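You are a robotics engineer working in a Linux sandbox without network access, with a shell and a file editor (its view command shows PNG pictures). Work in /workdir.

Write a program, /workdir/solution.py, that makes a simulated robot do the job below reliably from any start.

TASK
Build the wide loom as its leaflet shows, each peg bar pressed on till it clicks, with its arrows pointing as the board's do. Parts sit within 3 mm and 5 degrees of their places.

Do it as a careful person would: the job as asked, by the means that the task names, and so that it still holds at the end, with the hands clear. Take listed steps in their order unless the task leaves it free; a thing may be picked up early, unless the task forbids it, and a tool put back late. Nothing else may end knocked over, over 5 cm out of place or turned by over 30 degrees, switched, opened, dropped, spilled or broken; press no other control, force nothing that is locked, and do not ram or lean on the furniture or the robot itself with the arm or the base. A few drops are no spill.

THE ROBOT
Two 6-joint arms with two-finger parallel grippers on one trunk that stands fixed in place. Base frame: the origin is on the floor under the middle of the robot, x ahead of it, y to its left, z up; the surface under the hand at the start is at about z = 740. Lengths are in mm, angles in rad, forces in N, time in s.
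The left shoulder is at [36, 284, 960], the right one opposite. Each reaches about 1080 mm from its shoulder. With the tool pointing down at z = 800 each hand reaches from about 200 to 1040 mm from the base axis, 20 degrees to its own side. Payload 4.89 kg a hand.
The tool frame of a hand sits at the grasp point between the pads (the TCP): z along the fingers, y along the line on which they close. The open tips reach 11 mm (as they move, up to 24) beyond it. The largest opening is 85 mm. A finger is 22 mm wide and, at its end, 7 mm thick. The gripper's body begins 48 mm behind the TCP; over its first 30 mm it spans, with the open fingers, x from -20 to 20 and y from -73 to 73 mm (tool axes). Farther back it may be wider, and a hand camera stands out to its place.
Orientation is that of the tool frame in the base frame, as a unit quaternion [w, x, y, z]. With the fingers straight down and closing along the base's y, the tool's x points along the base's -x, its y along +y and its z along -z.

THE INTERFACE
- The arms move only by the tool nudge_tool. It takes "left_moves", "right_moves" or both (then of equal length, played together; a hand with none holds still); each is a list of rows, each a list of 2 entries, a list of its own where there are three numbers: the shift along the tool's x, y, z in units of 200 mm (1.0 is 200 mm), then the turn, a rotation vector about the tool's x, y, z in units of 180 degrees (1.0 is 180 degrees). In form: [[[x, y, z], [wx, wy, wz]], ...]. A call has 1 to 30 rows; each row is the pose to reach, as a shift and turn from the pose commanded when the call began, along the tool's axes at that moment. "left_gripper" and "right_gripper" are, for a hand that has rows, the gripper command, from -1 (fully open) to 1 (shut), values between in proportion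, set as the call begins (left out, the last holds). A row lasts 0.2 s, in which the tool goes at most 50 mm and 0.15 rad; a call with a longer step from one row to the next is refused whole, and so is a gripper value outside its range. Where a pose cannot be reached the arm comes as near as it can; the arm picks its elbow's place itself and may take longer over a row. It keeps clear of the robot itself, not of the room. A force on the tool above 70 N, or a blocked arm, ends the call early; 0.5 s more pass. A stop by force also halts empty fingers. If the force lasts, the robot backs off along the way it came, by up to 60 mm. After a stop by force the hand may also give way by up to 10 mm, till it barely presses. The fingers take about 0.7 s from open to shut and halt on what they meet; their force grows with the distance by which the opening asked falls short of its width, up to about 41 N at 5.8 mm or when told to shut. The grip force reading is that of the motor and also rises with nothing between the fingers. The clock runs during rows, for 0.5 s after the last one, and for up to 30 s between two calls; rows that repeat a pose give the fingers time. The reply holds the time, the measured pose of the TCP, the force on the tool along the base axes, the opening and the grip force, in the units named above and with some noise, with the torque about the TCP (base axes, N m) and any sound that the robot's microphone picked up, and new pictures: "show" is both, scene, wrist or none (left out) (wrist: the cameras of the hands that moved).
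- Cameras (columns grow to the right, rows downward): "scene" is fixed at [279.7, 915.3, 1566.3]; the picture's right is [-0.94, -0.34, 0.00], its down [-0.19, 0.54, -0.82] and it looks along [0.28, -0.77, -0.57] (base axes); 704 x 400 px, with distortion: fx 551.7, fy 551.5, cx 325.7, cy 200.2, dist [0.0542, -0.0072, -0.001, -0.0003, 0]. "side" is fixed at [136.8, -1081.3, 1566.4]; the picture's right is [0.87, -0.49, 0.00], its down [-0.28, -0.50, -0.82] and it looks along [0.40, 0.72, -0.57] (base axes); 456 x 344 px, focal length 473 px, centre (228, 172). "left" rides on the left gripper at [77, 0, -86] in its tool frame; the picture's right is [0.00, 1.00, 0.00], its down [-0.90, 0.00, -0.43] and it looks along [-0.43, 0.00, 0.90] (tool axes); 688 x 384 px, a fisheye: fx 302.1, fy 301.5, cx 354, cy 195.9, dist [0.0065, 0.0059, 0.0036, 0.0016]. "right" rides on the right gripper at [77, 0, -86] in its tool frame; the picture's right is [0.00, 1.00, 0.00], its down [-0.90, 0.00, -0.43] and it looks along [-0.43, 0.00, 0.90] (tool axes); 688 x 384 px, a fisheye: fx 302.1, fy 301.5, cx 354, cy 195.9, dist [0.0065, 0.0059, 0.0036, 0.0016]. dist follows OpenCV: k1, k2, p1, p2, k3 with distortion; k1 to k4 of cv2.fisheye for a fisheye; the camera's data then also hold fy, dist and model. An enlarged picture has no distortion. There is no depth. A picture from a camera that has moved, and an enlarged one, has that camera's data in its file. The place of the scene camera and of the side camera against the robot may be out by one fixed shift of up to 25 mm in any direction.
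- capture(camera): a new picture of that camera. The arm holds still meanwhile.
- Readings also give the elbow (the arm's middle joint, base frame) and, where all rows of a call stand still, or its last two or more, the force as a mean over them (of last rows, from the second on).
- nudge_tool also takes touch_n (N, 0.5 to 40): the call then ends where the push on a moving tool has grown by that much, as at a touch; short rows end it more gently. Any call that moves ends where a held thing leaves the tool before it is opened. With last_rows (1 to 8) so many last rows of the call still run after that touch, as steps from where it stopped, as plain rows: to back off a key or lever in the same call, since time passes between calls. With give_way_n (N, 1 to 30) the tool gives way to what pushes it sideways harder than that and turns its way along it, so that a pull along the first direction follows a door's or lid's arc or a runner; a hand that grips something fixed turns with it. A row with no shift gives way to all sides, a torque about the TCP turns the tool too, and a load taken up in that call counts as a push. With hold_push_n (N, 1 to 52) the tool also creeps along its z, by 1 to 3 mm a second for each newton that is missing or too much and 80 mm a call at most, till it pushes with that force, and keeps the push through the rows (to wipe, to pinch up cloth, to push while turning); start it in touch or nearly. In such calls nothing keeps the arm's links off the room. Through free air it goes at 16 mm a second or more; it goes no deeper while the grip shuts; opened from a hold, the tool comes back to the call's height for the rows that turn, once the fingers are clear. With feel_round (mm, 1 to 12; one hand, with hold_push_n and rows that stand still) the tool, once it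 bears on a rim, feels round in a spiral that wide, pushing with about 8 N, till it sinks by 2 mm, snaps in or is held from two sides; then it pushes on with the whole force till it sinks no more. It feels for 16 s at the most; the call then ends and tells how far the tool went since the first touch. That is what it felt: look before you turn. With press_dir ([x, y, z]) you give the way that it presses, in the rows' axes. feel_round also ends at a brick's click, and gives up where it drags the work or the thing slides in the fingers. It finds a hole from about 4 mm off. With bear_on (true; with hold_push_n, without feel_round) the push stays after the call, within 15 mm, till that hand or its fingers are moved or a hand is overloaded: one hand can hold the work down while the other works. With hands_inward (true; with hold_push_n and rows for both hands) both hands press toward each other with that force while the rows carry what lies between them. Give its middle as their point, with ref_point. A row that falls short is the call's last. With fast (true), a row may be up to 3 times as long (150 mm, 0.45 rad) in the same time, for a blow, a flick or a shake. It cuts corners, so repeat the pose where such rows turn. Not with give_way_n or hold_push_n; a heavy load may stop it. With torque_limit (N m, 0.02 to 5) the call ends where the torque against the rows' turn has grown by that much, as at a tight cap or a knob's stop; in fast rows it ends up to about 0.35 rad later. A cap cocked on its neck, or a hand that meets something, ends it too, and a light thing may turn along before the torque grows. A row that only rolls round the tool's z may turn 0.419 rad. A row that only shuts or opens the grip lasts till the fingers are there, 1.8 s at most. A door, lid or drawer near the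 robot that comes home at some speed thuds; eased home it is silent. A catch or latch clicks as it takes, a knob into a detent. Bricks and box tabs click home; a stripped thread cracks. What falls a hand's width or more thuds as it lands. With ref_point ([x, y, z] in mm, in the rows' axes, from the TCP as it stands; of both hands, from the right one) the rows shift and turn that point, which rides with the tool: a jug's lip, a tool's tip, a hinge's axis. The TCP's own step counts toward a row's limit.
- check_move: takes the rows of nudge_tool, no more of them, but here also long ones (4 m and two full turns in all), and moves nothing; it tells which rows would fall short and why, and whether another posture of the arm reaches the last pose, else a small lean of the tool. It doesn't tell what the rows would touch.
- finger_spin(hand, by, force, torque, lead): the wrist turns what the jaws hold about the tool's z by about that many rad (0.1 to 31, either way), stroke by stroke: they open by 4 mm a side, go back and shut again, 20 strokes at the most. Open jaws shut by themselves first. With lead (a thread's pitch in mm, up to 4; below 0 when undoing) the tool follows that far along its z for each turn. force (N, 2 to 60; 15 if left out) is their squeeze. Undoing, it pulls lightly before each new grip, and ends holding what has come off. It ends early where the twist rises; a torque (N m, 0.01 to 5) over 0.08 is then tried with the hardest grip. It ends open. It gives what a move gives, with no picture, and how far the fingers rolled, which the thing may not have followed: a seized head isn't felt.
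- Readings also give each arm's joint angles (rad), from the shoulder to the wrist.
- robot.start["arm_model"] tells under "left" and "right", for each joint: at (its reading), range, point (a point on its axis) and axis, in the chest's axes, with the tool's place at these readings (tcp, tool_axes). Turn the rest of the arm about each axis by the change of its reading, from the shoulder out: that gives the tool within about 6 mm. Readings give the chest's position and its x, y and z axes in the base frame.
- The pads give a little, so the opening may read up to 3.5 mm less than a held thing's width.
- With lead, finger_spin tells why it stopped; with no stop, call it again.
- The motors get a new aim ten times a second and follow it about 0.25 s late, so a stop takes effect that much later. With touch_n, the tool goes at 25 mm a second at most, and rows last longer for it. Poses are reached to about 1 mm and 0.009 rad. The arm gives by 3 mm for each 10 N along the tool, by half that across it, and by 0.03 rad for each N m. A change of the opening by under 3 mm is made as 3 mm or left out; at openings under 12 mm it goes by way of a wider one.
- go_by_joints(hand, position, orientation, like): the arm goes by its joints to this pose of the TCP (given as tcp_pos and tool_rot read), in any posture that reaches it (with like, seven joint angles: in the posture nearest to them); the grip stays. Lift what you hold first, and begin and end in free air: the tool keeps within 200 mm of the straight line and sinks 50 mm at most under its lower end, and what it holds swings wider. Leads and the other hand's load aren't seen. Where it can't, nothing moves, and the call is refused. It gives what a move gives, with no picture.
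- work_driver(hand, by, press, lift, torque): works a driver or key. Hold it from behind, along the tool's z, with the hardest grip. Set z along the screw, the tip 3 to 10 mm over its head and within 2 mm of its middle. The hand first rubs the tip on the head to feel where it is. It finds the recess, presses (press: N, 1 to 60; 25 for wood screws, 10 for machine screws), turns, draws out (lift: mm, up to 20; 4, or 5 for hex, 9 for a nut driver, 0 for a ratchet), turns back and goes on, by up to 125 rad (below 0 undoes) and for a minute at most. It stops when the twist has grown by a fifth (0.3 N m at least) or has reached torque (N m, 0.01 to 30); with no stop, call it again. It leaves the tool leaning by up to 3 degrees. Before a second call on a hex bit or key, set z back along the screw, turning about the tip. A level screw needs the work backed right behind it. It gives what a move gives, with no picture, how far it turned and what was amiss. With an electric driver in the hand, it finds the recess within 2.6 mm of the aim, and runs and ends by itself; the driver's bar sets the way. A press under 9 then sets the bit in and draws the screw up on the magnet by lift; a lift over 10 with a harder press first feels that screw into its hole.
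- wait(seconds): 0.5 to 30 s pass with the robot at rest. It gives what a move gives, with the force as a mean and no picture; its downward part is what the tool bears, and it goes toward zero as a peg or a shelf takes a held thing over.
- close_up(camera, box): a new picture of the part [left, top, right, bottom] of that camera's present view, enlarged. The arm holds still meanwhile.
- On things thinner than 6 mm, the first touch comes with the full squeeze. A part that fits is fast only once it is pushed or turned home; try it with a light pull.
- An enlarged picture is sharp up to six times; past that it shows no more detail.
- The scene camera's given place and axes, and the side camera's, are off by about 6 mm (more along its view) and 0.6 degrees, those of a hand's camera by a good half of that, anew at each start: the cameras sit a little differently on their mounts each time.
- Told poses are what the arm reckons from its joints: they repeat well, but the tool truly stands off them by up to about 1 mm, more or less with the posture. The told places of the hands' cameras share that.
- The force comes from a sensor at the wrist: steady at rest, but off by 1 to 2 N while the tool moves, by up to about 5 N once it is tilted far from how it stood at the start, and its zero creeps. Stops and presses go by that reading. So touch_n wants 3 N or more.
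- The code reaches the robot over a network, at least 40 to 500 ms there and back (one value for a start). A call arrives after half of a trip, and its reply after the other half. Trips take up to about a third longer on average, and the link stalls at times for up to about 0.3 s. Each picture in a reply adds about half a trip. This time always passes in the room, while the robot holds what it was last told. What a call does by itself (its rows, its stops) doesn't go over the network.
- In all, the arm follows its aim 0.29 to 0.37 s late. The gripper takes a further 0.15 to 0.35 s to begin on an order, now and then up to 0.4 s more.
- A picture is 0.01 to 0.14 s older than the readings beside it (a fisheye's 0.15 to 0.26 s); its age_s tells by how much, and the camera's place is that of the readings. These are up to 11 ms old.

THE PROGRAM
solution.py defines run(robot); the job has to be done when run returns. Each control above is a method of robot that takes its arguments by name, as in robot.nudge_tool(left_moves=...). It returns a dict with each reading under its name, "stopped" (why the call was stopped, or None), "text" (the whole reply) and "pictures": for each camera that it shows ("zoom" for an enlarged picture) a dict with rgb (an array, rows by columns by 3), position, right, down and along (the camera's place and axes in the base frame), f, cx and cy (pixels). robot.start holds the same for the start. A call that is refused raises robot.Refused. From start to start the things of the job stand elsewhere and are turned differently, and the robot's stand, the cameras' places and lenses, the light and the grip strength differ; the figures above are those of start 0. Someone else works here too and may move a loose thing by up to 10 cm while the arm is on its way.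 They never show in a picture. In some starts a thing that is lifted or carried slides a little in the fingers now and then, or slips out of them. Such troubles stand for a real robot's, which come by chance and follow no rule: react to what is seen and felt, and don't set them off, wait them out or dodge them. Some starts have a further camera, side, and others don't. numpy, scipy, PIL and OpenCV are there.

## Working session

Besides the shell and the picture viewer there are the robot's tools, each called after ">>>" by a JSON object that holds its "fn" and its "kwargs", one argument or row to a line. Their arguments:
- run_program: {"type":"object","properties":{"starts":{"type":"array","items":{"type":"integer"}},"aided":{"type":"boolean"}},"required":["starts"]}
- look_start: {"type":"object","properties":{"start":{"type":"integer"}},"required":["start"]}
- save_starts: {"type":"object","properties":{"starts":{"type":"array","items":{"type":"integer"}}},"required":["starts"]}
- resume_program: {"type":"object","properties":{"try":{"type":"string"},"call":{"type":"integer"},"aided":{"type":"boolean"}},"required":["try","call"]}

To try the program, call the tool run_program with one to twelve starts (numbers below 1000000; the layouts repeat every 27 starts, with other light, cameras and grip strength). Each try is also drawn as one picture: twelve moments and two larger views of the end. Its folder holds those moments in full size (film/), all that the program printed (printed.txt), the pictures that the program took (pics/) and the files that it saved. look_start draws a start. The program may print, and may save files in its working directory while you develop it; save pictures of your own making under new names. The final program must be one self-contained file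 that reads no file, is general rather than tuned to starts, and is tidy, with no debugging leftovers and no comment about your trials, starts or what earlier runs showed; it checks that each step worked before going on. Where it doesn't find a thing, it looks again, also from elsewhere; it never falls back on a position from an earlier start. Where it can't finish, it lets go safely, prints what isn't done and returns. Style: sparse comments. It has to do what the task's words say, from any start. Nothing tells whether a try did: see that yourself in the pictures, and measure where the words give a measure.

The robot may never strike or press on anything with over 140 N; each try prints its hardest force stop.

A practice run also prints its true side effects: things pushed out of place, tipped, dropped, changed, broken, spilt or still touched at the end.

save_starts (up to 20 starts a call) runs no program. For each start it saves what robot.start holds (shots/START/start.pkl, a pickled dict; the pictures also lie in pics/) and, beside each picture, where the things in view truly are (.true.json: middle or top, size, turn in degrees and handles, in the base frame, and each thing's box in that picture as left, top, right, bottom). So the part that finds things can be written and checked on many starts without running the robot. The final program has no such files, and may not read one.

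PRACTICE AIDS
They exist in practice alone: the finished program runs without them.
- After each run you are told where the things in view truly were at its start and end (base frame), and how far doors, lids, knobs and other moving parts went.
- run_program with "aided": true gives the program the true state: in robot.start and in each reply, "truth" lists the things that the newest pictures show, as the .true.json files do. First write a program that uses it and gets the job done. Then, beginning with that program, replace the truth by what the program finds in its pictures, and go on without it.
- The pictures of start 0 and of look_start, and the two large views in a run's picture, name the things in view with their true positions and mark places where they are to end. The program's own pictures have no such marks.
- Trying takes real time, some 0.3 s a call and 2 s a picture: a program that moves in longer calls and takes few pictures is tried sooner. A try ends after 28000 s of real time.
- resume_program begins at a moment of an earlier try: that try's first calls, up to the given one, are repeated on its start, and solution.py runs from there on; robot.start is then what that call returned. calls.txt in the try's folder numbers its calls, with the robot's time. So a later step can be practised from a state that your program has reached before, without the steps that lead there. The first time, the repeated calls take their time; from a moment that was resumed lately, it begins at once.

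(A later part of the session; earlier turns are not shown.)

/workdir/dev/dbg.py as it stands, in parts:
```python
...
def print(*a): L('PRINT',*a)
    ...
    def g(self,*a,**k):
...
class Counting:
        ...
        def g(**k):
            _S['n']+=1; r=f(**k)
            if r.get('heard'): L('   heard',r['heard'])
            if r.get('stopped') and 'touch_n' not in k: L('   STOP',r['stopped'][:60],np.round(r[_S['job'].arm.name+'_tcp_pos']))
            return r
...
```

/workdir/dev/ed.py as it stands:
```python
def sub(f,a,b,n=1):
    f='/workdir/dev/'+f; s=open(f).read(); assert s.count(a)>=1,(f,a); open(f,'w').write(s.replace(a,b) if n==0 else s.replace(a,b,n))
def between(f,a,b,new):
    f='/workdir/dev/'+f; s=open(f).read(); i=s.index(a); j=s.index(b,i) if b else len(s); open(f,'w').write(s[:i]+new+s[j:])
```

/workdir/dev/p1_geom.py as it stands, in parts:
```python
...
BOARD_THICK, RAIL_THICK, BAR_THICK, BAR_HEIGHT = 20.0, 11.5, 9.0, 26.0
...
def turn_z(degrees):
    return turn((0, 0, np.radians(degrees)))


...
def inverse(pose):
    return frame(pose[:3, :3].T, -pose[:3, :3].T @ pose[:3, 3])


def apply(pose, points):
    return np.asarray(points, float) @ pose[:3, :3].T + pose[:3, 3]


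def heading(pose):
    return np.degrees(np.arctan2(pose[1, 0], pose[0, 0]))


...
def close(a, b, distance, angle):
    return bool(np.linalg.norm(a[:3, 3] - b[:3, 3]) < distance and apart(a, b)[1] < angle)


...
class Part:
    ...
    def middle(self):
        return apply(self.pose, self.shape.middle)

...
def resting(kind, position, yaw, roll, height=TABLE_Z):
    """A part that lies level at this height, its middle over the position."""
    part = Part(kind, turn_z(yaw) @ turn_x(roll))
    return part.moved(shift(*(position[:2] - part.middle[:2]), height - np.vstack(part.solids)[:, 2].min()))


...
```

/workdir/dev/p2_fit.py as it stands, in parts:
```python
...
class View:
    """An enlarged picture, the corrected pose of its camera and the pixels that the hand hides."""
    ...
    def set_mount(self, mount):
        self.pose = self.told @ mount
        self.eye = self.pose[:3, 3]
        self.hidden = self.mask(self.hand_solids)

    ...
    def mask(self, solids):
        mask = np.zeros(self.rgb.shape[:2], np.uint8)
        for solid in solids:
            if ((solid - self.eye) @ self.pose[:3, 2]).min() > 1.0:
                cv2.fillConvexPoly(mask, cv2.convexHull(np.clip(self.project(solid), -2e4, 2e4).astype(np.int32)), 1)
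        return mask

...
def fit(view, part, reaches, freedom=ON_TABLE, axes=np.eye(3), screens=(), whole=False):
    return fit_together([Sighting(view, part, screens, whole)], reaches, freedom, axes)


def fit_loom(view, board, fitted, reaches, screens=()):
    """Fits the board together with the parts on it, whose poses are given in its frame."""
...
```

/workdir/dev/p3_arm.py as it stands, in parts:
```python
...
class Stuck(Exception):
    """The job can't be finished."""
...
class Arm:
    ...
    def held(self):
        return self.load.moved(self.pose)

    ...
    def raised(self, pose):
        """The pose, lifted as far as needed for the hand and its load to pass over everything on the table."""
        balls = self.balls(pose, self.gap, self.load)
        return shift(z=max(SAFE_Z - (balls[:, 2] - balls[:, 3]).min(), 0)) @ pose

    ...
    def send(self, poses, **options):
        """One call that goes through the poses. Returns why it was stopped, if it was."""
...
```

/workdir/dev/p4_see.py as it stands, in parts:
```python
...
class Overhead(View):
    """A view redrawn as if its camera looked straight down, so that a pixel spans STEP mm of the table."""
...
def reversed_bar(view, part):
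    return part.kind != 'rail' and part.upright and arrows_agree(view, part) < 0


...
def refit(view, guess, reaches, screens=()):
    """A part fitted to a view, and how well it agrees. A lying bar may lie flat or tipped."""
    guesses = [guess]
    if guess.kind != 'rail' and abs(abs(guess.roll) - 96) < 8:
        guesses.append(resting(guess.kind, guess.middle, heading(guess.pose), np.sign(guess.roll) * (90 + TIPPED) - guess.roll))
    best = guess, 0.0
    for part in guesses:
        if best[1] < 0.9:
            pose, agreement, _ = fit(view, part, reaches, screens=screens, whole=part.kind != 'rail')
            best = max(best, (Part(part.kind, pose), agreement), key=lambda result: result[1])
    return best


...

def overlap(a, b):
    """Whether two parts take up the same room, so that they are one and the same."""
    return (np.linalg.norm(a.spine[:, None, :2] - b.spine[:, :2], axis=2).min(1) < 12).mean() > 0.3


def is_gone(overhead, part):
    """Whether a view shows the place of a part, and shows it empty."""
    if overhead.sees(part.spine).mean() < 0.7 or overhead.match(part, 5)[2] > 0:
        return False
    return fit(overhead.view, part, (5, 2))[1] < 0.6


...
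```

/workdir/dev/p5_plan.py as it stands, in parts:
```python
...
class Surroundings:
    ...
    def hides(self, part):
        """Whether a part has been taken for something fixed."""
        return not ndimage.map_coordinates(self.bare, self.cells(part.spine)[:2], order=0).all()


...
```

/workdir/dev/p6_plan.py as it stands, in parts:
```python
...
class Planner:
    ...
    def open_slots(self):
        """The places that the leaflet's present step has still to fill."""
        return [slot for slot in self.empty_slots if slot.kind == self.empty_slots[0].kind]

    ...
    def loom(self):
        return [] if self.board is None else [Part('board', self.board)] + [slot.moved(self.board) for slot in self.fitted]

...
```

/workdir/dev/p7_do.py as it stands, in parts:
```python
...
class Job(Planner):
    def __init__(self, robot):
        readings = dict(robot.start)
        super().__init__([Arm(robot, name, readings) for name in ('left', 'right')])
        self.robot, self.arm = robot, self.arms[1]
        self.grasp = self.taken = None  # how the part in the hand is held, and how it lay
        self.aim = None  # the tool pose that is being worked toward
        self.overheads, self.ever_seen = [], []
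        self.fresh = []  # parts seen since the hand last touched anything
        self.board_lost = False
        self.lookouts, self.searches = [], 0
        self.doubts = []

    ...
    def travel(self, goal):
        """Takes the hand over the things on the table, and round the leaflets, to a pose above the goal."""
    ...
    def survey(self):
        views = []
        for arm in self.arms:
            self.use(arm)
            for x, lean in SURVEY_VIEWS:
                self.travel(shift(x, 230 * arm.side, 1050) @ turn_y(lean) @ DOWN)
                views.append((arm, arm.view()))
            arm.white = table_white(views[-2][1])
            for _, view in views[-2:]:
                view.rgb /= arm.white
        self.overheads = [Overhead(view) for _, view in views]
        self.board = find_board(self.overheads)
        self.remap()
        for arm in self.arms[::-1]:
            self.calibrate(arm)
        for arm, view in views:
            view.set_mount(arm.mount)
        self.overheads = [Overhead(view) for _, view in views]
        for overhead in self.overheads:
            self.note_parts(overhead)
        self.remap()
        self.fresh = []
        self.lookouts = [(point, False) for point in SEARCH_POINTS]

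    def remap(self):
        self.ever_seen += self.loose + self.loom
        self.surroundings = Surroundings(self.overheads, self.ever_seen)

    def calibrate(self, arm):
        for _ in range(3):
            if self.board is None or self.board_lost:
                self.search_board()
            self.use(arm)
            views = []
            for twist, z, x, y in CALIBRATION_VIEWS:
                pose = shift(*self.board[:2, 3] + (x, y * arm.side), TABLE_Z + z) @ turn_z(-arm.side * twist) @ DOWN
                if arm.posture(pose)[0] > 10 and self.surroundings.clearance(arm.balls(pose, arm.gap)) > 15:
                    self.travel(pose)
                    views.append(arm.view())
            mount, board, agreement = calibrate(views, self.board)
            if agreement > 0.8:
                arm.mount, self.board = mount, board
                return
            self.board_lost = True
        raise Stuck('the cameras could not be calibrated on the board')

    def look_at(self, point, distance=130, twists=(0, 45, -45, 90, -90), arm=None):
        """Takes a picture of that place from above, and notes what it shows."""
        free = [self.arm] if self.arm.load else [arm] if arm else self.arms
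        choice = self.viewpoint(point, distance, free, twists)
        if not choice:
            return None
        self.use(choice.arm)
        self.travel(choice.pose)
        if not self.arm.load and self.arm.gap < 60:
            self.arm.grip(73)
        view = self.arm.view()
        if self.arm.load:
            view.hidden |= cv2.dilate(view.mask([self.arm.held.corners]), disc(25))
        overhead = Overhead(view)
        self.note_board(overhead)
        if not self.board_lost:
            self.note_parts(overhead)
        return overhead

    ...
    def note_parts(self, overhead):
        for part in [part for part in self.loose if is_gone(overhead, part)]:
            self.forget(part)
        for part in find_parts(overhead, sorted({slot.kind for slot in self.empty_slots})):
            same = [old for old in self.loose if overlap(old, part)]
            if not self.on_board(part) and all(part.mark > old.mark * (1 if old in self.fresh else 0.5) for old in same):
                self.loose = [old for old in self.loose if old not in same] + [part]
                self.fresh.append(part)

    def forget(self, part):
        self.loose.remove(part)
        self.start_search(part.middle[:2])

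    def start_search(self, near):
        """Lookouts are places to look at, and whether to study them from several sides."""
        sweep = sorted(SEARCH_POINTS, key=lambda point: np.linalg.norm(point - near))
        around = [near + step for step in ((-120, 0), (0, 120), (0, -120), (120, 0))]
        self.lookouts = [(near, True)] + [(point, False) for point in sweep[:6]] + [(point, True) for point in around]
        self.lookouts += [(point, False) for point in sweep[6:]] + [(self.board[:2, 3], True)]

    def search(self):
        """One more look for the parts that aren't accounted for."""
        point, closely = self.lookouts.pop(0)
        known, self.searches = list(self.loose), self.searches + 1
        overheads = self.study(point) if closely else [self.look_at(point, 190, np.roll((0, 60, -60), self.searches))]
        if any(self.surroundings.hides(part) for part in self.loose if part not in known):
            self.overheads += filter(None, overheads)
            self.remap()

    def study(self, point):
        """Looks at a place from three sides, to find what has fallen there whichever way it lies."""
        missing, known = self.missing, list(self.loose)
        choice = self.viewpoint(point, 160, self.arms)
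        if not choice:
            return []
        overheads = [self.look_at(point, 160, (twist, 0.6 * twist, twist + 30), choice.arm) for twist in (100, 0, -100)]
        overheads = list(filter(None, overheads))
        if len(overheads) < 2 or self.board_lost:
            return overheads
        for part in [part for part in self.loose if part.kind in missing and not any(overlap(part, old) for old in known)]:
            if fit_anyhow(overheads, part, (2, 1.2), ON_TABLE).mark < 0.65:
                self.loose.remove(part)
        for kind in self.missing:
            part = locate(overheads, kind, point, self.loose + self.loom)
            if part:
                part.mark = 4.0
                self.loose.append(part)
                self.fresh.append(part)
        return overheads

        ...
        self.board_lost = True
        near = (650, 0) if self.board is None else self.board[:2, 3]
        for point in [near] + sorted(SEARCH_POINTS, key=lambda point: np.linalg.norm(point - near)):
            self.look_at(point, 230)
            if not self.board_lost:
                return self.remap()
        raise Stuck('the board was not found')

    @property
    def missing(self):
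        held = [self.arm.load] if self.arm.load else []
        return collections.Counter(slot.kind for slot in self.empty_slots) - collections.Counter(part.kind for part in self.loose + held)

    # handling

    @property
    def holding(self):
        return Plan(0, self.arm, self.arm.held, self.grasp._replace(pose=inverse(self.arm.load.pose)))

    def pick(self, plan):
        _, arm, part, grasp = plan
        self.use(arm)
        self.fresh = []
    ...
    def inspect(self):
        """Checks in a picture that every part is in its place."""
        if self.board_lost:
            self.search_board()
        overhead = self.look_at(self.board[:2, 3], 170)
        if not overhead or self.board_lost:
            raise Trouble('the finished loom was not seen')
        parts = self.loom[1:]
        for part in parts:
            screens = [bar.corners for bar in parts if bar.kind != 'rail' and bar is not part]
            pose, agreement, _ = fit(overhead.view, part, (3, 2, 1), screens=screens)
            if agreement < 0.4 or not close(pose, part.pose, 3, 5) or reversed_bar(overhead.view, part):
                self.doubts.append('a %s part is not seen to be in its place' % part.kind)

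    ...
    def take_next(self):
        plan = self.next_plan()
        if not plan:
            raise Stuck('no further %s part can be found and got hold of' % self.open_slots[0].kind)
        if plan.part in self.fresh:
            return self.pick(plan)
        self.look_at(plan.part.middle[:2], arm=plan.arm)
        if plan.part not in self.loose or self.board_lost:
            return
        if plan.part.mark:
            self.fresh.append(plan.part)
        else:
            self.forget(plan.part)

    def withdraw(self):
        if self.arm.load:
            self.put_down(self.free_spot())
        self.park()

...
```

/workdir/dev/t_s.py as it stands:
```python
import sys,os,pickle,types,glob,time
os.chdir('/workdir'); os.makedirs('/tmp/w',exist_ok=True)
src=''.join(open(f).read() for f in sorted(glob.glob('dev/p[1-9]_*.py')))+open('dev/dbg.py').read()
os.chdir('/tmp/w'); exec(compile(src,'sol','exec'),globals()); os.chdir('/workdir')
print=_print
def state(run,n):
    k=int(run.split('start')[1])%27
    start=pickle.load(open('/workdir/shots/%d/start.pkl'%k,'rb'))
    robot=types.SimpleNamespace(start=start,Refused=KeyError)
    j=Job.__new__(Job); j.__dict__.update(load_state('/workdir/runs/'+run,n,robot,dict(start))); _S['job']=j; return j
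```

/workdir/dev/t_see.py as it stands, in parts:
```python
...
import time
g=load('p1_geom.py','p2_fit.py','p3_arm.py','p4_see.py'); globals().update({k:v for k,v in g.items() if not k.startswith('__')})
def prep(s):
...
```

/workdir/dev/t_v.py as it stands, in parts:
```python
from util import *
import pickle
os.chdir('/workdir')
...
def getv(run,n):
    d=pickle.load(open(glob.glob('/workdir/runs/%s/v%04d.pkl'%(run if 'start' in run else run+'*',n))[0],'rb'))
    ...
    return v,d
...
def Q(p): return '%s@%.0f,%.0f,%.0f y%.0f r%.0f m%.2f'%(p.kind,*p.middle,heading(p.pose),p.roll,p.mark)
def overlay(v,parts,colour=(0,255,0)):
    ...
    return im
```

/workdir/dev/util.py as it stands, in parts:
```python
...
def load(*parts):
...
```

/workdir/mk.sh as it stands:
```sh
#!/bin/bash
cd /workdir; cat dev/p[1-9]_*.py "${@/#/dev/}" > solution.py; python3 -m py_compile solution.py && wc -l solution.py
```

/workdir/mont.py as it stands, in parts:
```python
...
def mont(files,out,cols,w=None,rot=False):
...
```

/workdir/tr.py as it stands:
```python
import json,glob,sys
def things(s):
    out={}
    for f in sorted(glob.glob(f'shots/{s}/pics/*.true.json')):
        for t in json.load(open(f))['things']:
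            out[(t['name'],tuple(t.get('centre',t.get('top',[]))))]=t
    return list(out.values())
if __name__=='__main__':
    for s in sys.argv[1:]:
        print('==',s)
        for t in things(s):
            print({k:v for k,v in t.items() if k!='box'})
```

View /workdir/pics/a.png

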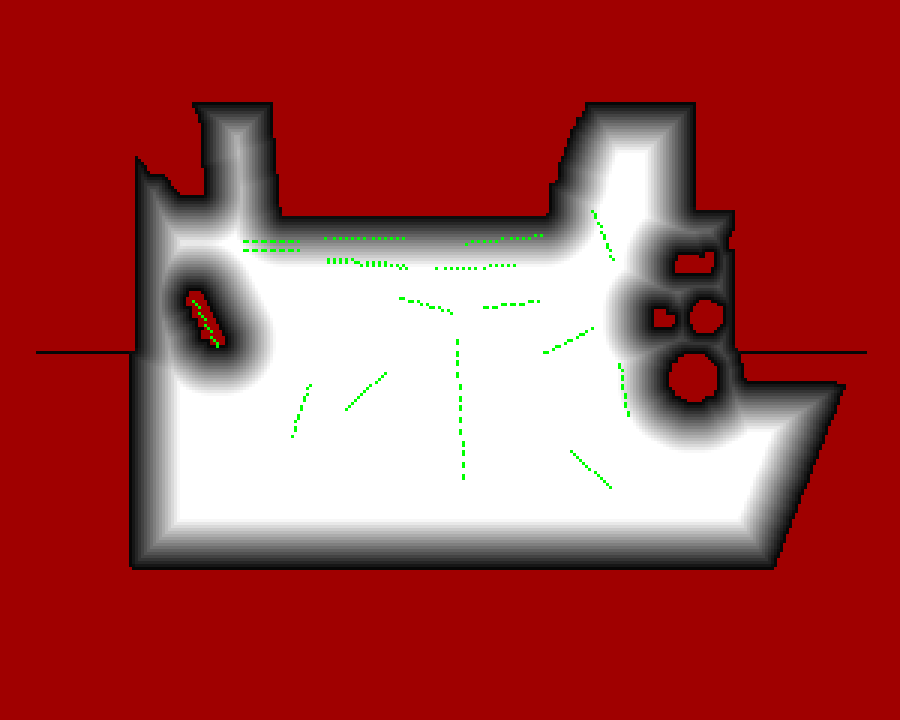

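```bash
cd /workdir; awk '$1>1105 && $1<1400' runs/022_start10/log.txt | cut -c1-140; awk '$1>280 && $1<345' runs/022_start12/log.txt | cut -c1-140;  awk '$1>1085 && $1<1190' runs/022_start12/log.txt | cut -c1-140
```

```text
1107.7 #494    fit pink (0.2 0.1 -0.0 | 0.0 0.0 0.0) 0.95 393
1109.4 #495    settle [-0.3  0.   0.3]
1115.8 #498    gap 67.3/67.3
1115.8 #498 INSTALL pink [-55.  48.]
1119.1 #500    fit pink (-1.0 -0.7 -1.1 | -1.9 0.6 -4.0) 1.00 282
1119.1 #500 !! sight Trouble a part has slid in the fingers
1119.1 #500 PRINT Trying again: a part has slid in the fingers
1119.1 #500 PUT pink@615,115 y-120 r0 m0.00 [619 124 779 lean 2]
1130.0 #503    feel 5 -> True [ 0.6 -0.1  4.9]
1134.9 #507 look [615. 115.] left [611 118 870 lean 0] loose 3 miss {}
1134.9 #507 PICK left pink@615,115 y-120 r0 m1.93 use 0 cost 10 [610 107 778 lean 0]
1139.9 #510    fit pink (-0.2 0.4 -0.0 | 0.0 0.0 -0.2) 0.95 397
1139.9 #510    settle [-0.4 -0.3  1.4]
1146.5 #513    gap 67.3/67.3
1146.5 #513 INSTALL pink [ 45. -48.]
1149.3 #515    fit pink (-0.4 -0.7 -0.8 | -1.9 0.2 0.0) 0.94 272
1149.3 #515    fit board (-0.3 -0.4 0.0 | 0.0 -0.0 -0.1) 0.97 992
1153.8 #518    fit pink (-0.0 -0.1 -0.1 | -0.1 0.1 0.0) 0.95 273
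1153.8 #518    fit board (-0.1 0.2 0.0 | 0.0 -0.0 0.0) 0.97 801
1157.2 #520    settle [ 0.4  0.1  0.4 -0.2  0.1  0.2]
1161.2 #521    feel 7 -> True [ 0.3 -0.2  6.7]
1164.3 #523    press
1170.8 #526    feel 7 -> True [0.1 0.  9.7]
1172.8 #527    feel 14 -> True [ 0.2 -0.2 14. ]
1172.8 #528    heard snap
1175.5 #528    feel 22 -> True [ 0.4 -0.2 16.4]
1177.2 #529 PRINT Fitted part 12 of 14 (pink)
1183.0 #532 look [517. 218.] left [514 220 871 lean 0] loose 2 miss {}
1183.0 #532 PICK left pink@517,218 y-3 r103 m1.59 use 2 cost 121 [517 219 766 lean 0]
1190.3 #536    fit pink (0.1 -0.0 0.0 | 0.0 -0.0 0.0) 0.88 327
1190.3 #536    fit pink (-0.3 0.0 -0.3 | 0.0 -0.1 0.0) 0.46 338
1192.0 #537    settle [-0.2  0.2 -0. ]
1198.0 #540    gap 27.1/27.8
1198.0 #540 PUT pink@600,130 y-90 r103 m0.00 [600 130 766 lean 0]
1210.0 #543    feel 5 -> True [ 0.3 -0.1  5.1]
1218.3 #548 look [600. 130.] left [597 132 870 lean 0] loose 2 miss {}
1218.3 #548 PICK left pink@602,129 y-90 r90 m1.69 use 1 cost 52 [586 120 761 lean 30]
1226.8 #551    fit pink (0.0 -0.0 0.0 | -0.0 -0.2 -0.0) 0.53 413
1226.8 #551    fit pink (0.9 0.4 1.7 | -0.0 -0.3 0.1) 0.37 459
1226.8 #551 FORGET pink@602,129 y-90 r90 m1.69
1226.8 #551 !! pick Trouble a part does not lie as it was seen
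1226.8 #551 PRINT Trying again: a part does not lie as it was seen
1231.4 #553 look [602. 129.] left [598 117 900 lean 0] loose 2 miss {}
1236.9 #555 look [602. 129.] left [590 136 900 lean 0] loose 2 miss {}
1243.4 #557 look [602. 129.] left [610 140 900 lean 0] loose 2 miss {}
1243.4 #557 PICK left pink@602,129 y-90 r90 m1.51 use 1 cost 51 [586 140 761 lean 30]
1255.1 #561    fit pink (-0.7 -0.0 -0.3 | -0.0 0.2 -0.0) 0.57 414
1255.1 #561    fit pink (0.0 0.3 1.3 | -0.0 -0.1 0.0) 0.37 459
1255.1 #561 FORGET pink@602,129 y-90 r90 m1.51
1255.1 #561 !! pick Trouble a part does not lie as it was seen
1255.1 #561 PRINT Trying again: a part does not lie as it was seen
1259.6 #563 look [602. 129.] left [598 117 900 lean 0] loose 2 miss {}
1265.3 #565 look [602. 129.] left [590 135 900 lean 0] loose 2 miss {}
1271.6 #567 look [602. 129.] left [609 140 900 lean 0] loose 2 miss {}
1271.6 #567 PICK right pink@601,129 y-90 r90 m1.50 use 1 cost 81 [584 120 761 lean 47]
1292.1 #573    fit pink (0.5 -0.0 -0.2 | 0.0 0.6 -0.0) 0.83 279
1292.1 #573    fit pink (0.5 -0.3 -1.5 | -0.0 0.5 -0.1) 0.57 275
1293.8 #574    settle [-0.3  0.  -0.4]
1300.2 #577    gap 67.3/67.3
1300.2 #577 PUT pink@600,-130 y120 r6 m0.00 [584 -128 773 lean 37]
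1310.9 #580 !! feel Trouble the part left the fingers
1310.9 #580 PRINT Trying again: the part left the fingers
1319.1 #584 look [ 584. -127.] right [592 -137 900 lean 0] loose 2 miss {}
1323.7 #586 look [ 584. -127.] right [574 -133 899 lean 0] loose 2 miss {}
1329.2 #588 look [ 584. -127.] right [580 -115 900 lean 0] loose 2 miss {}
1329.2 #588 PICK right pink@606,-129 y-61 r0 m1.67 use 0 cost 14 [611 -138 778 lean 0]
1336.3 #591    fit pink (0.1 0.2 -0.0 | 0.0 0.0 -0.1) 0.96 395
1337.9 #592    settle [ 0.6  0.2 -0.4]
1344.5 #595    gap 67.3/67.3
1344.5 #595 INSTALL pink [45. 48.]
1347.7 #597    fit pink (-1.2 0.0 -0.4 | -2.7 0.4 0.1) 0.99 273
1347.7 #597    fit board (0.4 0.5 0.1 | -0.0 -0.0 0.2) 0.90 2343
1352.4 #600    fit pink (0.1 -0.1 -0.2 | 0.2 0.0 0.0) 1.00 273
1352.4 #600    fit board (-0.3 -0.0 0.1 | -0.0 -0.0 -0.0) 0.96 1907
1354.3 #601    settle [ 0.2 -0.2 -0.2  0.1 -0.2 -0.3]
1358.2 #602    feel 7 -> True [ 0.6 -0.2  6.4]
1361.8 #604    press
1368.3 #607    feel 7 -> True [-0.9 -0.3  9.3]
1370.7 #608    feel 14 -> True [ 0.  -0.4 13.6]
1373.4 #609    feel 22 -> True [-0.2 -0.2 17.1]
1373.4 #610    heard snap
1377.2 #610    feel 31 -> True [ 0.  -0.1 20.2]
1379.0 #611 PRINT Fitted part 13 of 14 (pink)
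1390.5 #615 look [1011.  313.] left [980 316 867 lean 12] loose 1 miss {}
1390.5 #615 PICK left pink@1011,313 y5 r90 m1.70 use 2 cost 132 [1005 313 768 lean 15]
1397.5 #619    fit pink (0.0 -0.0 -0.2 | -0.0 0.1 -0.0) 0.97 330
1399.2 #620    settle [-0.   0.3  0. ]
 281.1 #114    settle [ 0.3  0.1 -0.2]
 287.6 #117    gap 16.0/16.2
 287.6 #117 INSTALL rail [-25.   0.]
 287.6 #118    STOP stopped in row 5 (left hand): the held thing left the tool;  [813.  11. 840.]
 289.5 #118 !! install Trouble the part left the fingers
 289.5 #118 PRINT Trying again: the part left the fingers
 293.7 #121 look [813.  11.] left [809 -1 900 lean 0] loose 11 miss {}
 299.2 #123 look [813.  11.] left [801 17 900 lean 0] loose 11 miss {}
 304.5 #125 look [813.  11.] left [822 22 900 lean 0] loose 11 miss {}
 304.5 #125 PICK left rail@844,43 y-88 r-0 m1.75 use 0 cost 32 [844 18 766 lean 0]
 319.3 #130    fit rail (-1.0 -0.3 0.0 | 0.0 0.0 -0.1) 0.83 315
 321.4 #131    settle [-0.5  0.1  0.3]
 327.9 #134    gap 16.0/16.2
 327.9 #134 INSTALL rail [-25.   0.]
 332.3 #136    fit rail (1.4 -0.1 -4.5 | 0.0 -4.6 -0.1) 0.89 205
 332.3 #136    fit board (0.6 0.0 -0.1 | -0.0 0.0 -0.0) 0.98 886
 337.8 #139    fit rail (-0.4 0.2 -0.1 | -0.0 0.2 -0.0) 0.91 211
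 337.8 #139    fit board (0.3 0.2 -0.0 | -0.0 0.0 -0.0) 0.97 764
 337.8 #139    settle [ 0.5 -0.1  0.7  0.5 -0.2  0.5]
1086.2 #444    settle [-0. -0.  0.]
1093.3 #447    gap 67.2/67.3
1093.3 #447 PUT pink@485,-260 y180 r0 m0.00 [476 -274 768 lean 60]
1093.3 #448    STOP stopped in row 4 (right hand): the held thing left the tool; [ 575. -269.  842.]
1095.4 #448 !! put_down Trouble the part left the fingers
1095.4 #448 PRINT Trying again: the part left the fingers
1105.9 #452 look [ 575. -269.] right [581 -280 900 lean 0] loose 3 miss {}
1111.2 #454 look [ 575. -269.] right [563 -272 900 lean 0] loose 3 miss {}
1116.5 #456 look [ 575. -269.] right [574 -256 900 lean 0] loose 3 miss {}
1116.5 #456 PICK right pink@605,-276 y-151 r90 m1.57 use 1 cost 59 [589 -267 761 lean 30]
1124.0 #459    fit pink (0.1 0.0 -0.4 | -0.0 -0.1 -0.0) 0.89 412
1124.0 #459    fit pink (0.2 0.1 0.5 | -0.0 -0.4 0.1) 0.58 451
1126.3 #460    settle [-0.   0.  -0.2]
1133.7 #463    gap 67.2/67.3
1133.7 #463 PUT pink@485,-260 y180 r0 m0.00 [475 -274 770 lean 60]
1133.7 #464    STOP stopped in row 6 (right hand): the held thing left the tool; [ 564. -269.  848.]
1136.0 #464 !! put_down Trouble the part left the fingers
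1136.0 #464 PRINT Trying again: the part left the fingers
1146.2 #468 look [ 564. -269.] right [570 -281 900 lean 0] loose 3 miss {}
1151.5 #470 look [ 564. -269.] right [552 -273 900 lean 0] loose 3 miss {}
1156.7 #472 look [ 564. -269.] right [563 -256 900 lean 0] loose 3 miss {}
1156.7 #472 PICK right pink@606,-294 y-136 r-0 m1.73 use 0 cost 9 [600 -301 778 lean 0]
1162.8 #475    fit pink (0.3 0.6 0.0 | 0.0 0.0 -0.1) 0.96 398
1164.9 #476    settle [-0.3 -0.2 -0. ]
1172.0 #479    gap 67.2/67.3
1172.0 #479 INSTALL pink [ 45. -48.]
1175.3 #481    fit pink (-0.9 0.1 0.0 | -1.8 0.1 0.2) 0.97 274
1175.3 #481    fit board (0.2 0.3 0.1 | 0.0 0.0 0.0) 0.95 843
1180.4 #484    fit pink (-0.3 -0.2 -0.2 | -0.4 -0.0 -0.0) 1.00 275
1180.4 #484    fit board (-0.2 -0.2 0.0 | 0.0 0.0 0.0) 0.96 650
1182.7 #485    settle [-0.3 -0.5  0.5 -0.2 -0.5  0.2]
1186.5 #486    feel 7 -> True [0.  0.  6.7]
```

```bash
cd /workdir; cat > /tmp/a.py <<'E'
import sys; sys.path.insert(0,'/workdir/dev'); sys.path.insert(0,'/workdir')
from t_v import *
from mont import mont
ims=[]
for n in (536,548,551,561,573):
    v,d=getv('022_start10',n)
    ps=[p for p in d['loose'] if p.kind=='pink' and p.middle[0]<700]
    p=ps[0]; print(n,Q(p))
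    for roll in (80,90,96,103,110):
        q=resting('pink',p.middle,heading(p.pose),roll)
        pose,a,c=fit(v,q,(4,2.5,1.5,1),whole=True); pose2,a2,c2=fit(v,q,(4,2.5,1.5,1),(20,20,0.05,0.5,0.0002,1),q.pose[:3,:3] if 0 else turn_z(heading(p.pose))[:3,:3],whole=True)
        print('  ',roll,'%.2f'%a,Q(Part('pink',pose2)),'%.2f'%a2)
    if n>536:
        im=overlay(v,[refit(v,p,(4,2.5,1.5,1))[0]])[:,:,::-1]; ims.append(im)
mont(ims,'/workdir/pics/a.png',2,700)
E
python3 /tmp/a.py
```

```text
536 pink@517,218,747 y-3 r103 m0.00
   80 0.40 pink@515,217,750 y-3 r81 m0.00 0.39
   90 0.46 pink@516,218,748 y-3 r99 m0.00 0.62
   96 0.56 pink@517,218,747 y-3 r103 m0.00 0.81
   103 0.87 pink@517,218,747 y-3 r103 m0.00 0.88
   110 0.52 pink@516,218,748 y-3 r103 m0.00 0.69
548 pink@600,130,748 y-90 r90 m0.00
   80 0.55 pink@601,129,750 y-90 r95 m0.00 0.75
   90 0.88 pink@602,129,748 y-90 r93 m0.00 0.87
   96 0.82 pink@602,129,747 y-90 r93 m0.00 0.88
   103 0.79 pink@602,129,747 y-90 r92 m0.00 0.87
   110 0.63 pink@602,129,748 y-90 r99 m0.00 0.80
551 pink@602,129,748 y-90 r90 m0.00
   80 0.39 pink@600,129,750 y-90 r81 m0.00 0.35
   90 0.53 pink@602,130,748 y-90 r88 m0.00 0.57
   96 0.39 pink@602,130,747 y-90 r89 m0.00 0.59
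   103 0.37 pink@603,130,747 y-90 r89 m0.00 0.57
   110 0.33 pink@601,129,748 y-90 r88 m0.00 0.51
561 pink@602,129,748 y-90 r90 m0.00
   80 0.44 pink@599,129,750 y-90 r84 m0.00 0.35
   90 0.58 pink@602,130,748 y-90 r88 m0.00 0.57
   96 0.42 pink@603,130,747 y-90 r89 m0.00 0.58
   103 0.38 pink@603,130,747 y-90 r89 m0.00 0.52
   110 0.35 pink@602,130,748 y-89 r88 m0.00 0.57
573 pink@601,129,748 y-90 r90 m0.00
   80 0.31 pink@602,129,750 y-90 r100 m0.00 0.81
   90 0.84 pink@602,129,748 y-90 r98 m0.00 0.75
   96 0.75 pink@602,129,747 y-90 r98 m0.00 0.73
   103 0.57 pink@602,129,747 y-90 r98 m0.00 0.71
   110 0.67 pink@603,129,748 y-90 r108 m0.00 0.66
```

View /workdir/pics/a.png

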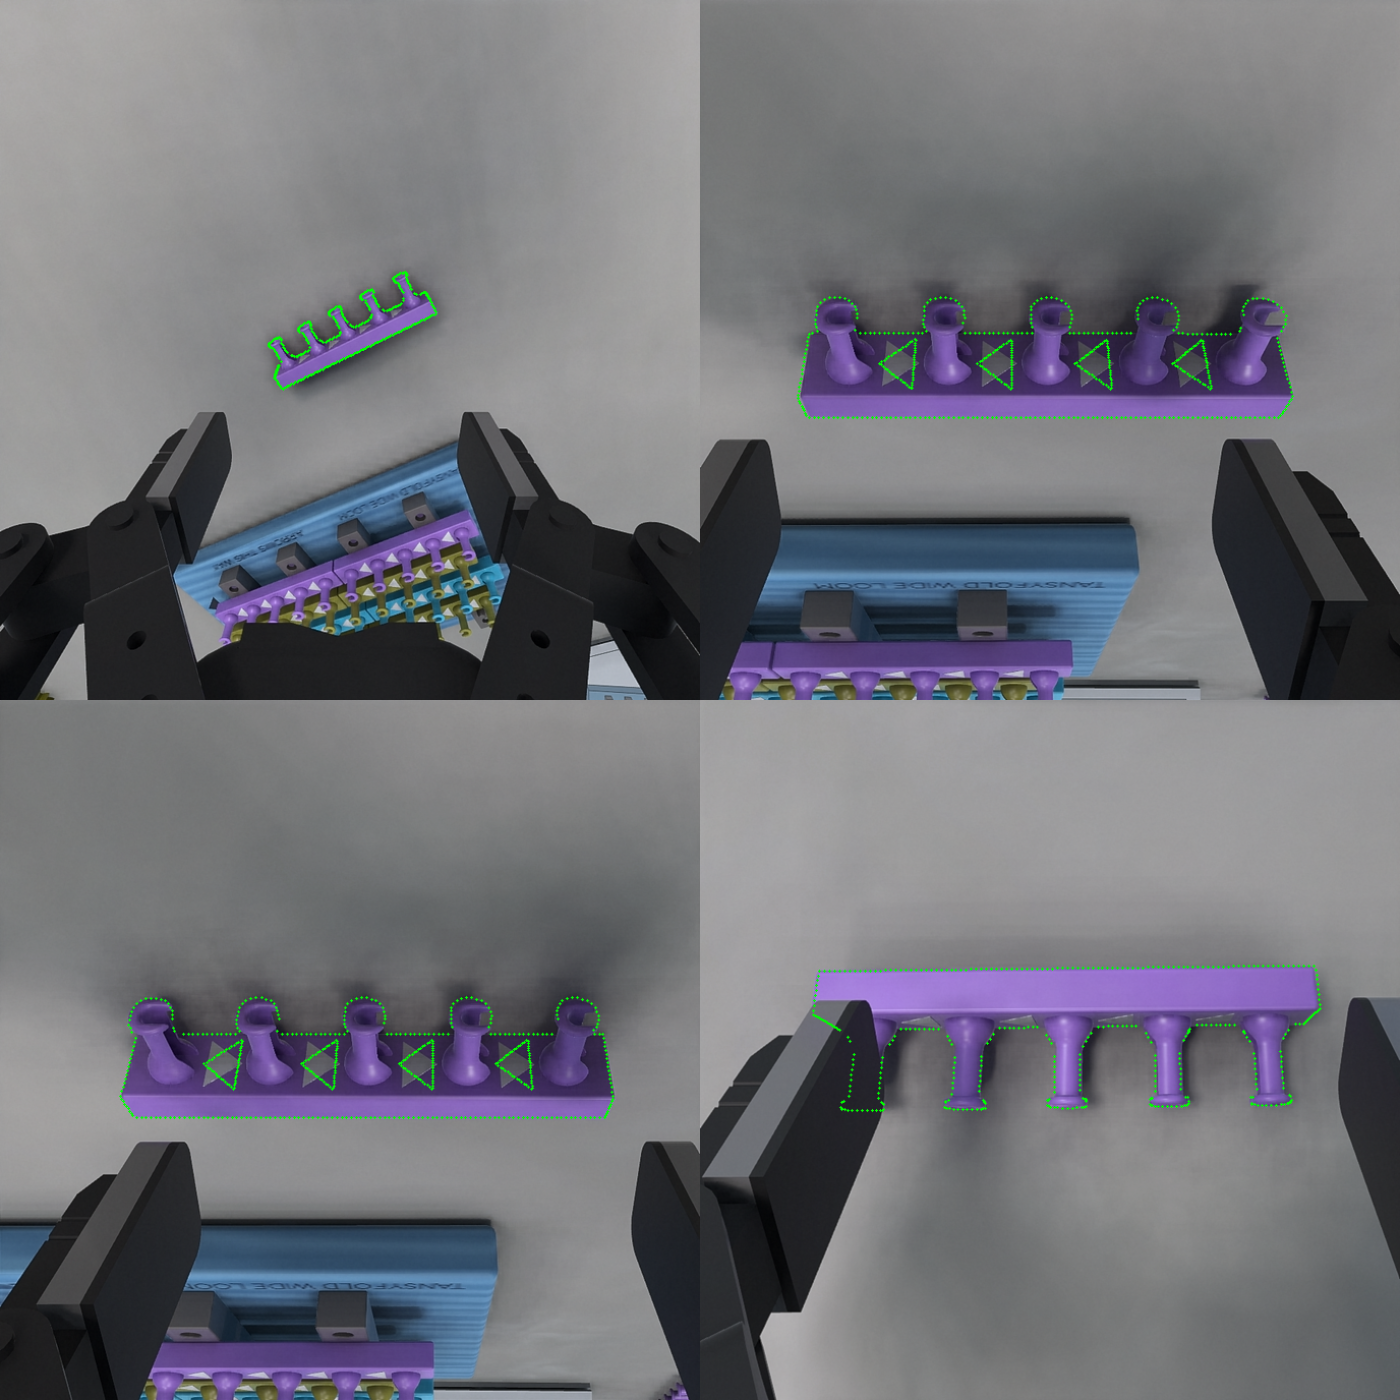

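```bash
cd /workdir/dev; python3 - <<'E'
from ed import *
sub('p4_see.py','A lying bar may lie flat or tipped."""','A lying bar may lie flat or tipped, and either way round."""')
sub('p4_see.py',"""- guess.roll))
    best = guess, 0.0
""","""- guess.roll))
        guesses += [Part(part.kind, part.pose @ turn_z(180)) for part in guesses]
    best = guess, 0.0
""")
sub('p4_see.py',"""            best = max(best, (Part(part.kind, pose), agreement), key=lambda result: result[1])
""","""            if agreement > best[1] + 0.04:
                best = Part(part.kind, pose), agreement
""")
between('p4_see.py','def overlap(a, b):','def is_gone','''def overlap(a, b):
    """Whether two parts take up the same room, so that they are one and the same."""
    return any((np.linalg.norm(one[:, None, :2] - other[:, :2], axis=2).min(1) < within).mean() > 0.3
               for one, other, within in ((a.spine, b.spine, 12), (a.keel, b.keel, 7.5)))


''')
sub('p1_geom.py',"""    @property
    def solids(self):
        return [apply(self.pose""","""    @property
    def keel(self):
        return self.spine + self.pose[:3, 2] * (BAR_THICK / 2 - self.shape.middle[2])

    @property
    def solids(self):
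        return [apply(self.pose""")
sub('p7_do.py',"""            self.note_parts(overhead)
        return overhead
""","""            self.note_parts(overhead)
            self.uncover([overhead])
        return overhead
""")
sub('p7_do.py',"""    def calibrate(self, arm):""","""    def uncover(self, overheads):
        if any(self.surroundings.hides(part) for part in self.loose if part not in self.ever_seen):
            self.overheads += overheads
            self.remap()

    def calibrate(self, arm):""")
between('p7_do.py',"        known, self.searches = list","    def study",'''        self.searches += 1
        if closely:
            self.study(point)
        else:
            self.look_at(point, 190, np.roll((0, 60, -60), self.searches))

''')
sub('p7_do.py',"""        if not choice:
            return []
""","""        if not choice:
            return
""")
sub('p7_do.py',"""        if len(overheads) < 2 or self.board_lost:
            return overheads
""","""        if len(overheads) < 2 or self.board_lost:
            return
""")
sub('p7_do.py',"""                self.fresh.append(part)
        return overheads
""","""                self.fresh.append(part)
        self.uncover(overheads)
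""")
sub('p7_do.py'," or not close(pose, part.pose, 3, 5) or reversed_bar(overhead.view, part):"," or not close(pose, part.pose, 3, 5):")
sub('p7_do.py',"""        parts = self.loom[1:]
        for part in parts:
""","""        self.board = fit_loom(overhead.view, self.board, self.fitted, (4, 2, 1))[0]
        parts = self.loom[1:]
        for part in parts:
""")
sub('p7_do.py',"""        if not plan:
            raise Stuck('no further %s part can be found and got hold of' % self.open_slots[0].kind)
""","""        if not plan:
            return self.look_afresh()
""")
sub('p7_do.py',"""    def withdraw(self):""","""    def look_afresh(self):
        \"\"\"Forgets the parts that are wanted but can't be got at, so that they are searched for anew.\"\"\"
        kind = self.open_slots[0].kind
        self.dead_ends += 1
        if self.dead_ends > 3:
            raise Stuck('no further %s part can be found and got hold of' % kind)
        self.start_search(self.board[:2, 3])
        for part in [part for part in self.loose if part.kind == kind]:
            self.overheads += filter(None, [self.look_at(part.middle[:2], 160)])
        for part in [part for part in self.loose if part.kind == kind]:
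            self.forget(part)
        self.remap()

    def withdraw(self):""")
sub('p7_do.py',"self.lookouts, self.searches = [], 0","self.lookouts, self.searches, self.dead_ends = [], 0, 0")
sub('st.py',"fe=re.findall(r'feel 7 -> \\w+ \\[(.*)\\]',blk)","fe=re.findall(r'feel 7 -> \\w+ \\[(.*)\\]',blk.split('   press')[0])")
E
cat ../dev/t_see.py | head -50
```

```text
from t_data import *
import time
g=load('p1_geom.py','p2_fit.py','p3_arm.py','p4_see.py'); globals().update({k:v for k,v in g.items() if not k.startswith('__')})
def prep(s):
    d=data(g,s); T=truth(g,s); out=[]
    for n in ('left','right'):
        V=d['survey'][n]+d['cal'][n]
        m,b,q=calibrate(d['cal'][n],d['board'])
        P=np.stack(np.meshgrid(np.arange(420,860,8.),np.arange(-300,300,8.),[740.]),-1).reshape(-1,3)
        for v in V: v.set_mount(m)
        v=V[0]; c=v.sample(v.project(P))[0][v.sees(P)]
        white=np.median(c/c.mean(1,keepdims=True),0)
        for v in V: v.rgb=(v.rgb/white).astype(np.float32)
        out.append(V)
    return out,T,b
if __name__=='__main__':
    R=[]
    for s in RUNS:
        VV,T,b=prep(s)
        t=time.time(); fb=find_board(VV[0][:2]+VV[1][:2]); print(s,'board',None if fb is None else np.round(apart(fb,b),1),round(time.time()-t,1),end=' ')
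        hit=set();t=time.time()
        for ai,V in enumerate(VV):
            for vi,v in enumerate(V):
                for q,vis,sh,p in find_parts(Overhead(v)):
                    i=min(range(len(T)),key=lambda i:np.linalg.norm(Part(*T[i]).middle-p.middle))
                    d,a=apart(T[i][1],p.pose)
                    if p.kind=='rail': a=min(a,180-a)
                    ok=T[i][0]==p.kind and d<12 and a<5
                    if ok and vi<2 and q>.6: hit.add(i)
                    R.append((s,ai,vi,p.kind,ok,round(q,2),round(vis,2),round(sh,2),round(d),round(a),p.middle[:2].round().tolist()))
        print('missed',[(T[i][0],T[i][1][:2,3].round().tolist()) for i in range(len(T)) if i not in hit and T[i][0]!='board'],round((time.time()-t)/14,2))
    pickle.dump(R,open('/tmp/R.pkl','wb'))
    for rail in (True,False):
        G=np.array([r[5:8] for r in R if r[4] and (r[3]=='rail')==rail]);print('good',len(G),np.percentile(G,[1,5,20,50],0).T.round(2).tolist())
        B=sorted([r for r in R if not r[4] and (r[3]=='rail')==rail],key=lambda r:-r[5]);print('bad',len(B))
        for r in B[:14]: print('  ',*[round(float(x),2) if isinstance(x,np.floating) else x for x in r])
```

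```bash
cd /workdir; cat dev/t_data.py | head -40; cat > dev/t_srv.py <<'E'
exec(open('/workdir/dev/t_s.py').read())
import json
def getv(f):
    d=pickle.load(open(f,'rb'))
    v=View.__new__(View); v.__dict__.update({k:d[k] for k in ('told','f','centre','hand_solids','pose','eye')})
    v.rgb=cv2.imdecode(d['jpg'],1).astype(np.float32); v.hidden=v.mask(v.hand_solids)
    return v,d
def truths(k):
    T={}
    for f in glob.glob('/workdir/shots/%d/pics/*.true.json'%k):
        d=json.load(open(f))
        for t in (d['things'] if isinstance(d,dict) else d):
            n=t['name']
            if 'bar' in n or 'rail' in n: T[tuple(t['middle'])]=('rail' if 'rail' in n else n.split()[0])
    return T
if __name__=='__main__':
  for run in sorted(sum((glob.glob('runs/%s*'%a) for a in sys.argv[1:]),[])):
    run=os.path.basename(run); n=int(sorted(glob.glob('runs/%s/s0*.pkl'%run))[0][-8:-4]); j=state(run,n)
    old=len(j.loose); j.loose=[]; j.fresh=[]; t=time.time()
    for i,f in enumerate(sorted(glob.glob('runs/%s/v0*.pkl'%run))[:4]):
        v,d=getv(f); arm=j.arms[i//2]; v.rgb/=arm.white.astype(np.float32); v.set_mount(arm.mount); j.note_parts(Overhead(v))
    T=truths(int(run.split('start')[1])%27)
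    ok=lambda p,m:p.kind==T[m] and np.linalg.norm(p.middle[:2]-m[:2])<8
    print(run,old,len(j.loose),'%.0fs'%(time.time()-t),'phantoms',[Q(p) for p in j.loose if not any(ok(p,m) for m in T)],'missed',[(T[m],m) for m in T if not any(ok(p,m) for p in j.loose)])
E
python3 dev/t_srv.py 022
```

```text
from util import *
import pickle
sys.path.insert(0,'/workdir')
os.chdir('/workdir')
import tr
RUNS={int(f.split('start')[1].split('/')[0]):f for f in sorted(glob.glob('/workdir/runs/01[06]_start*/data.pkl'))}
def data(g,s):
    d=pickle.load(open(RUNS[s],'rb'))
    def mk(x):
        v=g['View'].__new__(g['View']); v.__dict__.update(x); v.rgb=v.rgb.astype(np.float32)
        T=v.told@told[cur[0]]; v.hand_solids=[g['apply'](T,s) for s in g['hand_solids'](85)]; v.set_mount(np.eye(4)); return v
    st=d['start']; told={}; cur=[None]
    for n in ('left','right'):
        w,x,y,z=st[n+'_tool_rot']; told[n]=g['inverse'](g['camera_pose'](st['pictures'][n]))@g['frame'](g['Rotation'].from_quat([x,y,z,w]).as_matrix(),st[n+'_tcp_pos'])
    for k in ('survey','cal'):
        for n in ('left','right'): cur[0]=n; d[k][n]=[mk(x) for x in d[k][n]]
    return d
def truth(g,s):
    shift,turn_z,turn_x=g['shift'],g['turn_z'],g['turn_x']
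    out=[]
    for t in tr.things(s%27):
        x,y,_=t['centre']
        if t['name']=='loom board': out.append(('board',shift(x,y,740)@turn_z(t['yaw'])@shift(0,2.5,0)))
        elif t['name']=='stud rail': out.append(('rail',shift(x,y,740)@turn_z(t['yaw']+90)))
        elif 'peg bar' in t['name']:
            out.append((t['name'].split()[0],shift(x,y,740)@turn_z(t['yaw']) if t['tilt']<10 else shift(x,y,748)@turn_z(t['yaw'])@turn_x(90)@shift(0,0,-13)))
    return out
if __name__=='__main__':
    g=load('p1_geom.py','p2_fit.py')
    ims=[]
    for s in (0,3,5,7,9,11):
        d=data(g,s)
        for n in ('left','right'):
            for v in d['survey'][n]: ims.append(v.rgb[::-1,::-1,::-1].astype(np.uint8))
    mont(ims,'pics/a.png',6,300)Traceback (most recent call last):
  File "/workdir/dev/t_srv.py", line 22, in <module>
    T=truths(int(run.split('start')[1])%27)
  File "/workdir/dev/t_srv.py", line 14, in truths
    if 'bar' in n or 'rail' in n: T[tuple(t['middle'])]=('rail' if 'rail' in n else n.split()[0])
                                          ~^^^^^^^^^^
KeyError: 'middle'
```

```bash
cd /workdir; python3 - <<'E'
import sys; sys.path.insert(0,'dev')
from ed import *
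between('t_srv.py','def truths','if __name__','''sys.path.insert(0,'/workdir'); import tr
def truths(k):
    return {tuple(t['centre']):('rail' if 'rail' in t['name'] else t['name'].split()[0]) for t in tr.things(k) if 'peg bar' in t['name'] or 'stud rail' in t['name']}
''')
E
python3 dev/t_srv.py 022
```

```text
022_start10 13 13 5s phantoms [] missed [('pink', (520.0, 270.0, 748.0))]
022_start11 15 14 6s phantoms [] missed []
022_start12 13 13 5s phantoms [] missed [('yellow', (607.0, 290.0, 748.0))]
022_start13 14 14 4s phantoms [] missed []
022_start2 14 13 4s phantoms [] missed [('yellow', (622.0, 183.0, 748.0))]
022_start4 14 13 6s phantoms [] missed [('rail', (963.0, -237.0, 748.0))]
022_start7 14 14 5s phantoms [] missed []
022_start8 14 13 5s phantoms [] missed [('pink', (808.0, 407.0, 748.0))]
```

```bash
cd /workdir; python3 - <<'E'
import re,glob
for f in sorted(glob.glob('runs/0*/log.txt')):
    L=open(f).read().split('\n')
    for i,l in enumerate(L):
        if '!!' in l and ('left the fingers' in l or 'slid' in l):
            pk=[x for x in L[:i] if 'PICK' in x][-1]; g=[x for x in L[:i] if ' gap ' in x][-1]
            st=L[i-1] if 'STOP' in L[i-1] else ''
            print(f[5:17],re.search(r'PICK \w+ (\S+)',pk)[1],re.search(r'use \d',pk)[0],pk[pk.index('['):],'dt %.1f'%(float(l.split()[0])-float(g.split()[0])),l.split('!!')[1].split()[0],re.findall(r'row \d+',st),st[st.rfind('['):] if st else '')
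E
```

```text
018_start0/l yellow@796,100 use 0 [800 109 778 lean 0] dt 1.5 install ['row 4'] e
018_start0/l teal@777,206 use 1 [767 222 761 lean 30] dt 1.5 put_down ['row 4'] e
018_start0/l pink@744,-142 use 1 [729 -149 762 lean 10] dt 53.5 pick ['row 4'] e
018_start7/l pink@758,76 use 1 [748 63 762 lean 10] dt 53.1 pick ['row 3'] e
019_start1/l yellow@918,251 use 1 [908 236 761 lean 20] dt 2.1 put_down ['row 6'] [842. 227. 844.]
019_start1/l pink@496,-177 use 1 [494 -195 761 lean 30] dt 7.8 put_down ['row 14'] [ 555. -184.  840.]
019_start3/l teal@684,188 use 1 [671 176 762 lean 20] dt 2.6 put_down ['row 7'] [655. 190. 846.]
019_start3/l pink@450,-182 use 1 [468 -179 761 lean 30] dt 2.5 put_down ['row 7'] [ 462. -176.  841.]
019_start5/l teal@598,138 use 1 [581 146 761 lean 30] dt 3.2 put_down ['row 13'] [565. 154. 862.]
019_start6/l pink@589,-156 use 0 [599 -156 778 lean 0] dt 1.5 install ['row 4'] [ 621. -124.  848.]
019_start8/l rail@950,-90 use 2 [947 -96 771 lean 17] dt 2.8 put_down ['row 9'] [ 898. -109.  859.]
019_start9/l yellow@749,-40 use 1 [763 -30 762 lean 20] dt 214.9 put_down ['row 1'] [606. 283. 846.]
022_start10/ pink@519,270 use 1 [531 285 761 lean 30] dt 1.8 put_down ['row 5'] [532. 286. 837.]
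022_start10/ pink@569,55 use 0 [560 60 778 lean 0] dt 3.3 sight [] 
022_start10/ pink@601,129 use 1 [584 120 761 lean 47] dt 10.7 feel [] 
022_start12/ rail@845,43 use 0 [847 18 766 lean 0] dt 1.9 install ['row 5'] [813.  11. 840.]
022_start12/ pink@604,-278 use 1 [588 -269 761 lean 30] dt 2.1 put_down ['row 4'] [ 575. -269.  842.]
022_start12/ pink@605,-276 use 1 [589 -267 761 lean 30] dt 2.3 put_down ['row 6'] [ 564. -269.  848.]
022_start8/l yellow@856,-173 use 0 [855 -164 778 lean 0] dt 4.2 sight [] 
022_start8/l teal@776,-198 use 0 [780 -207 778 lean 0] dt 3.4 sight [] 
022_start8/l teal@955,-255 use 1 [940 -244 761 lean 30] dt 3.1 put_down ['row 10'] [ 761. -311.  853.]
```

```bash
cd /workdir; cat > dev/drop.py <<'E'

# ---- dev only: lets go over the loom on purpose, to exercise the recovery
_install=Job.install
def install(self,goal):
    if 'rng' not in _S:
        _S['rng']=np.random.default_rng(int(abs(self.robot.start['left_tcp_pos'][0]*100+self.robot.start['right_tcp_pos'][1]*10))); _S['next']=_S['rng'].integers(0,6)
    if len(self.fitted)>=_S['next']:
        r=_S['rng']; _S['next']=len(self.fitted)+r.integers(3,5); arm=self.arm
        end=self.board@goal.pose@inverse(arm.load.pose); a,b=arm.raised(arm.pose),arm.raised(end)
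        path=arm.between(a,b,10); on=[p for p in path if (np.abs(apply(inverse(self.board),p[:3,3])[:2])<(125,85)).all()] or path[-1:]
        self.travel(on[int(r.random()**2*len(on))]); L('DROP',len(self.fitted),arm.load.kind,np.round(apply(inverse(self.board),arm.held.middle)))
        self.robot.nudge_tool(**{arm.name+'_moves':[[[0,0,0],[0,0,0]]],arm.name+'_gripper':-1})
        arm.send([arm.pose],**{arm.name+'_gripper':1}); arm.send([arm.pose]*3)
    return _install(self,goal)
Job.install=install
E
./mk.sh dbg.py drop.py
```

```text
1674 solution.py
```

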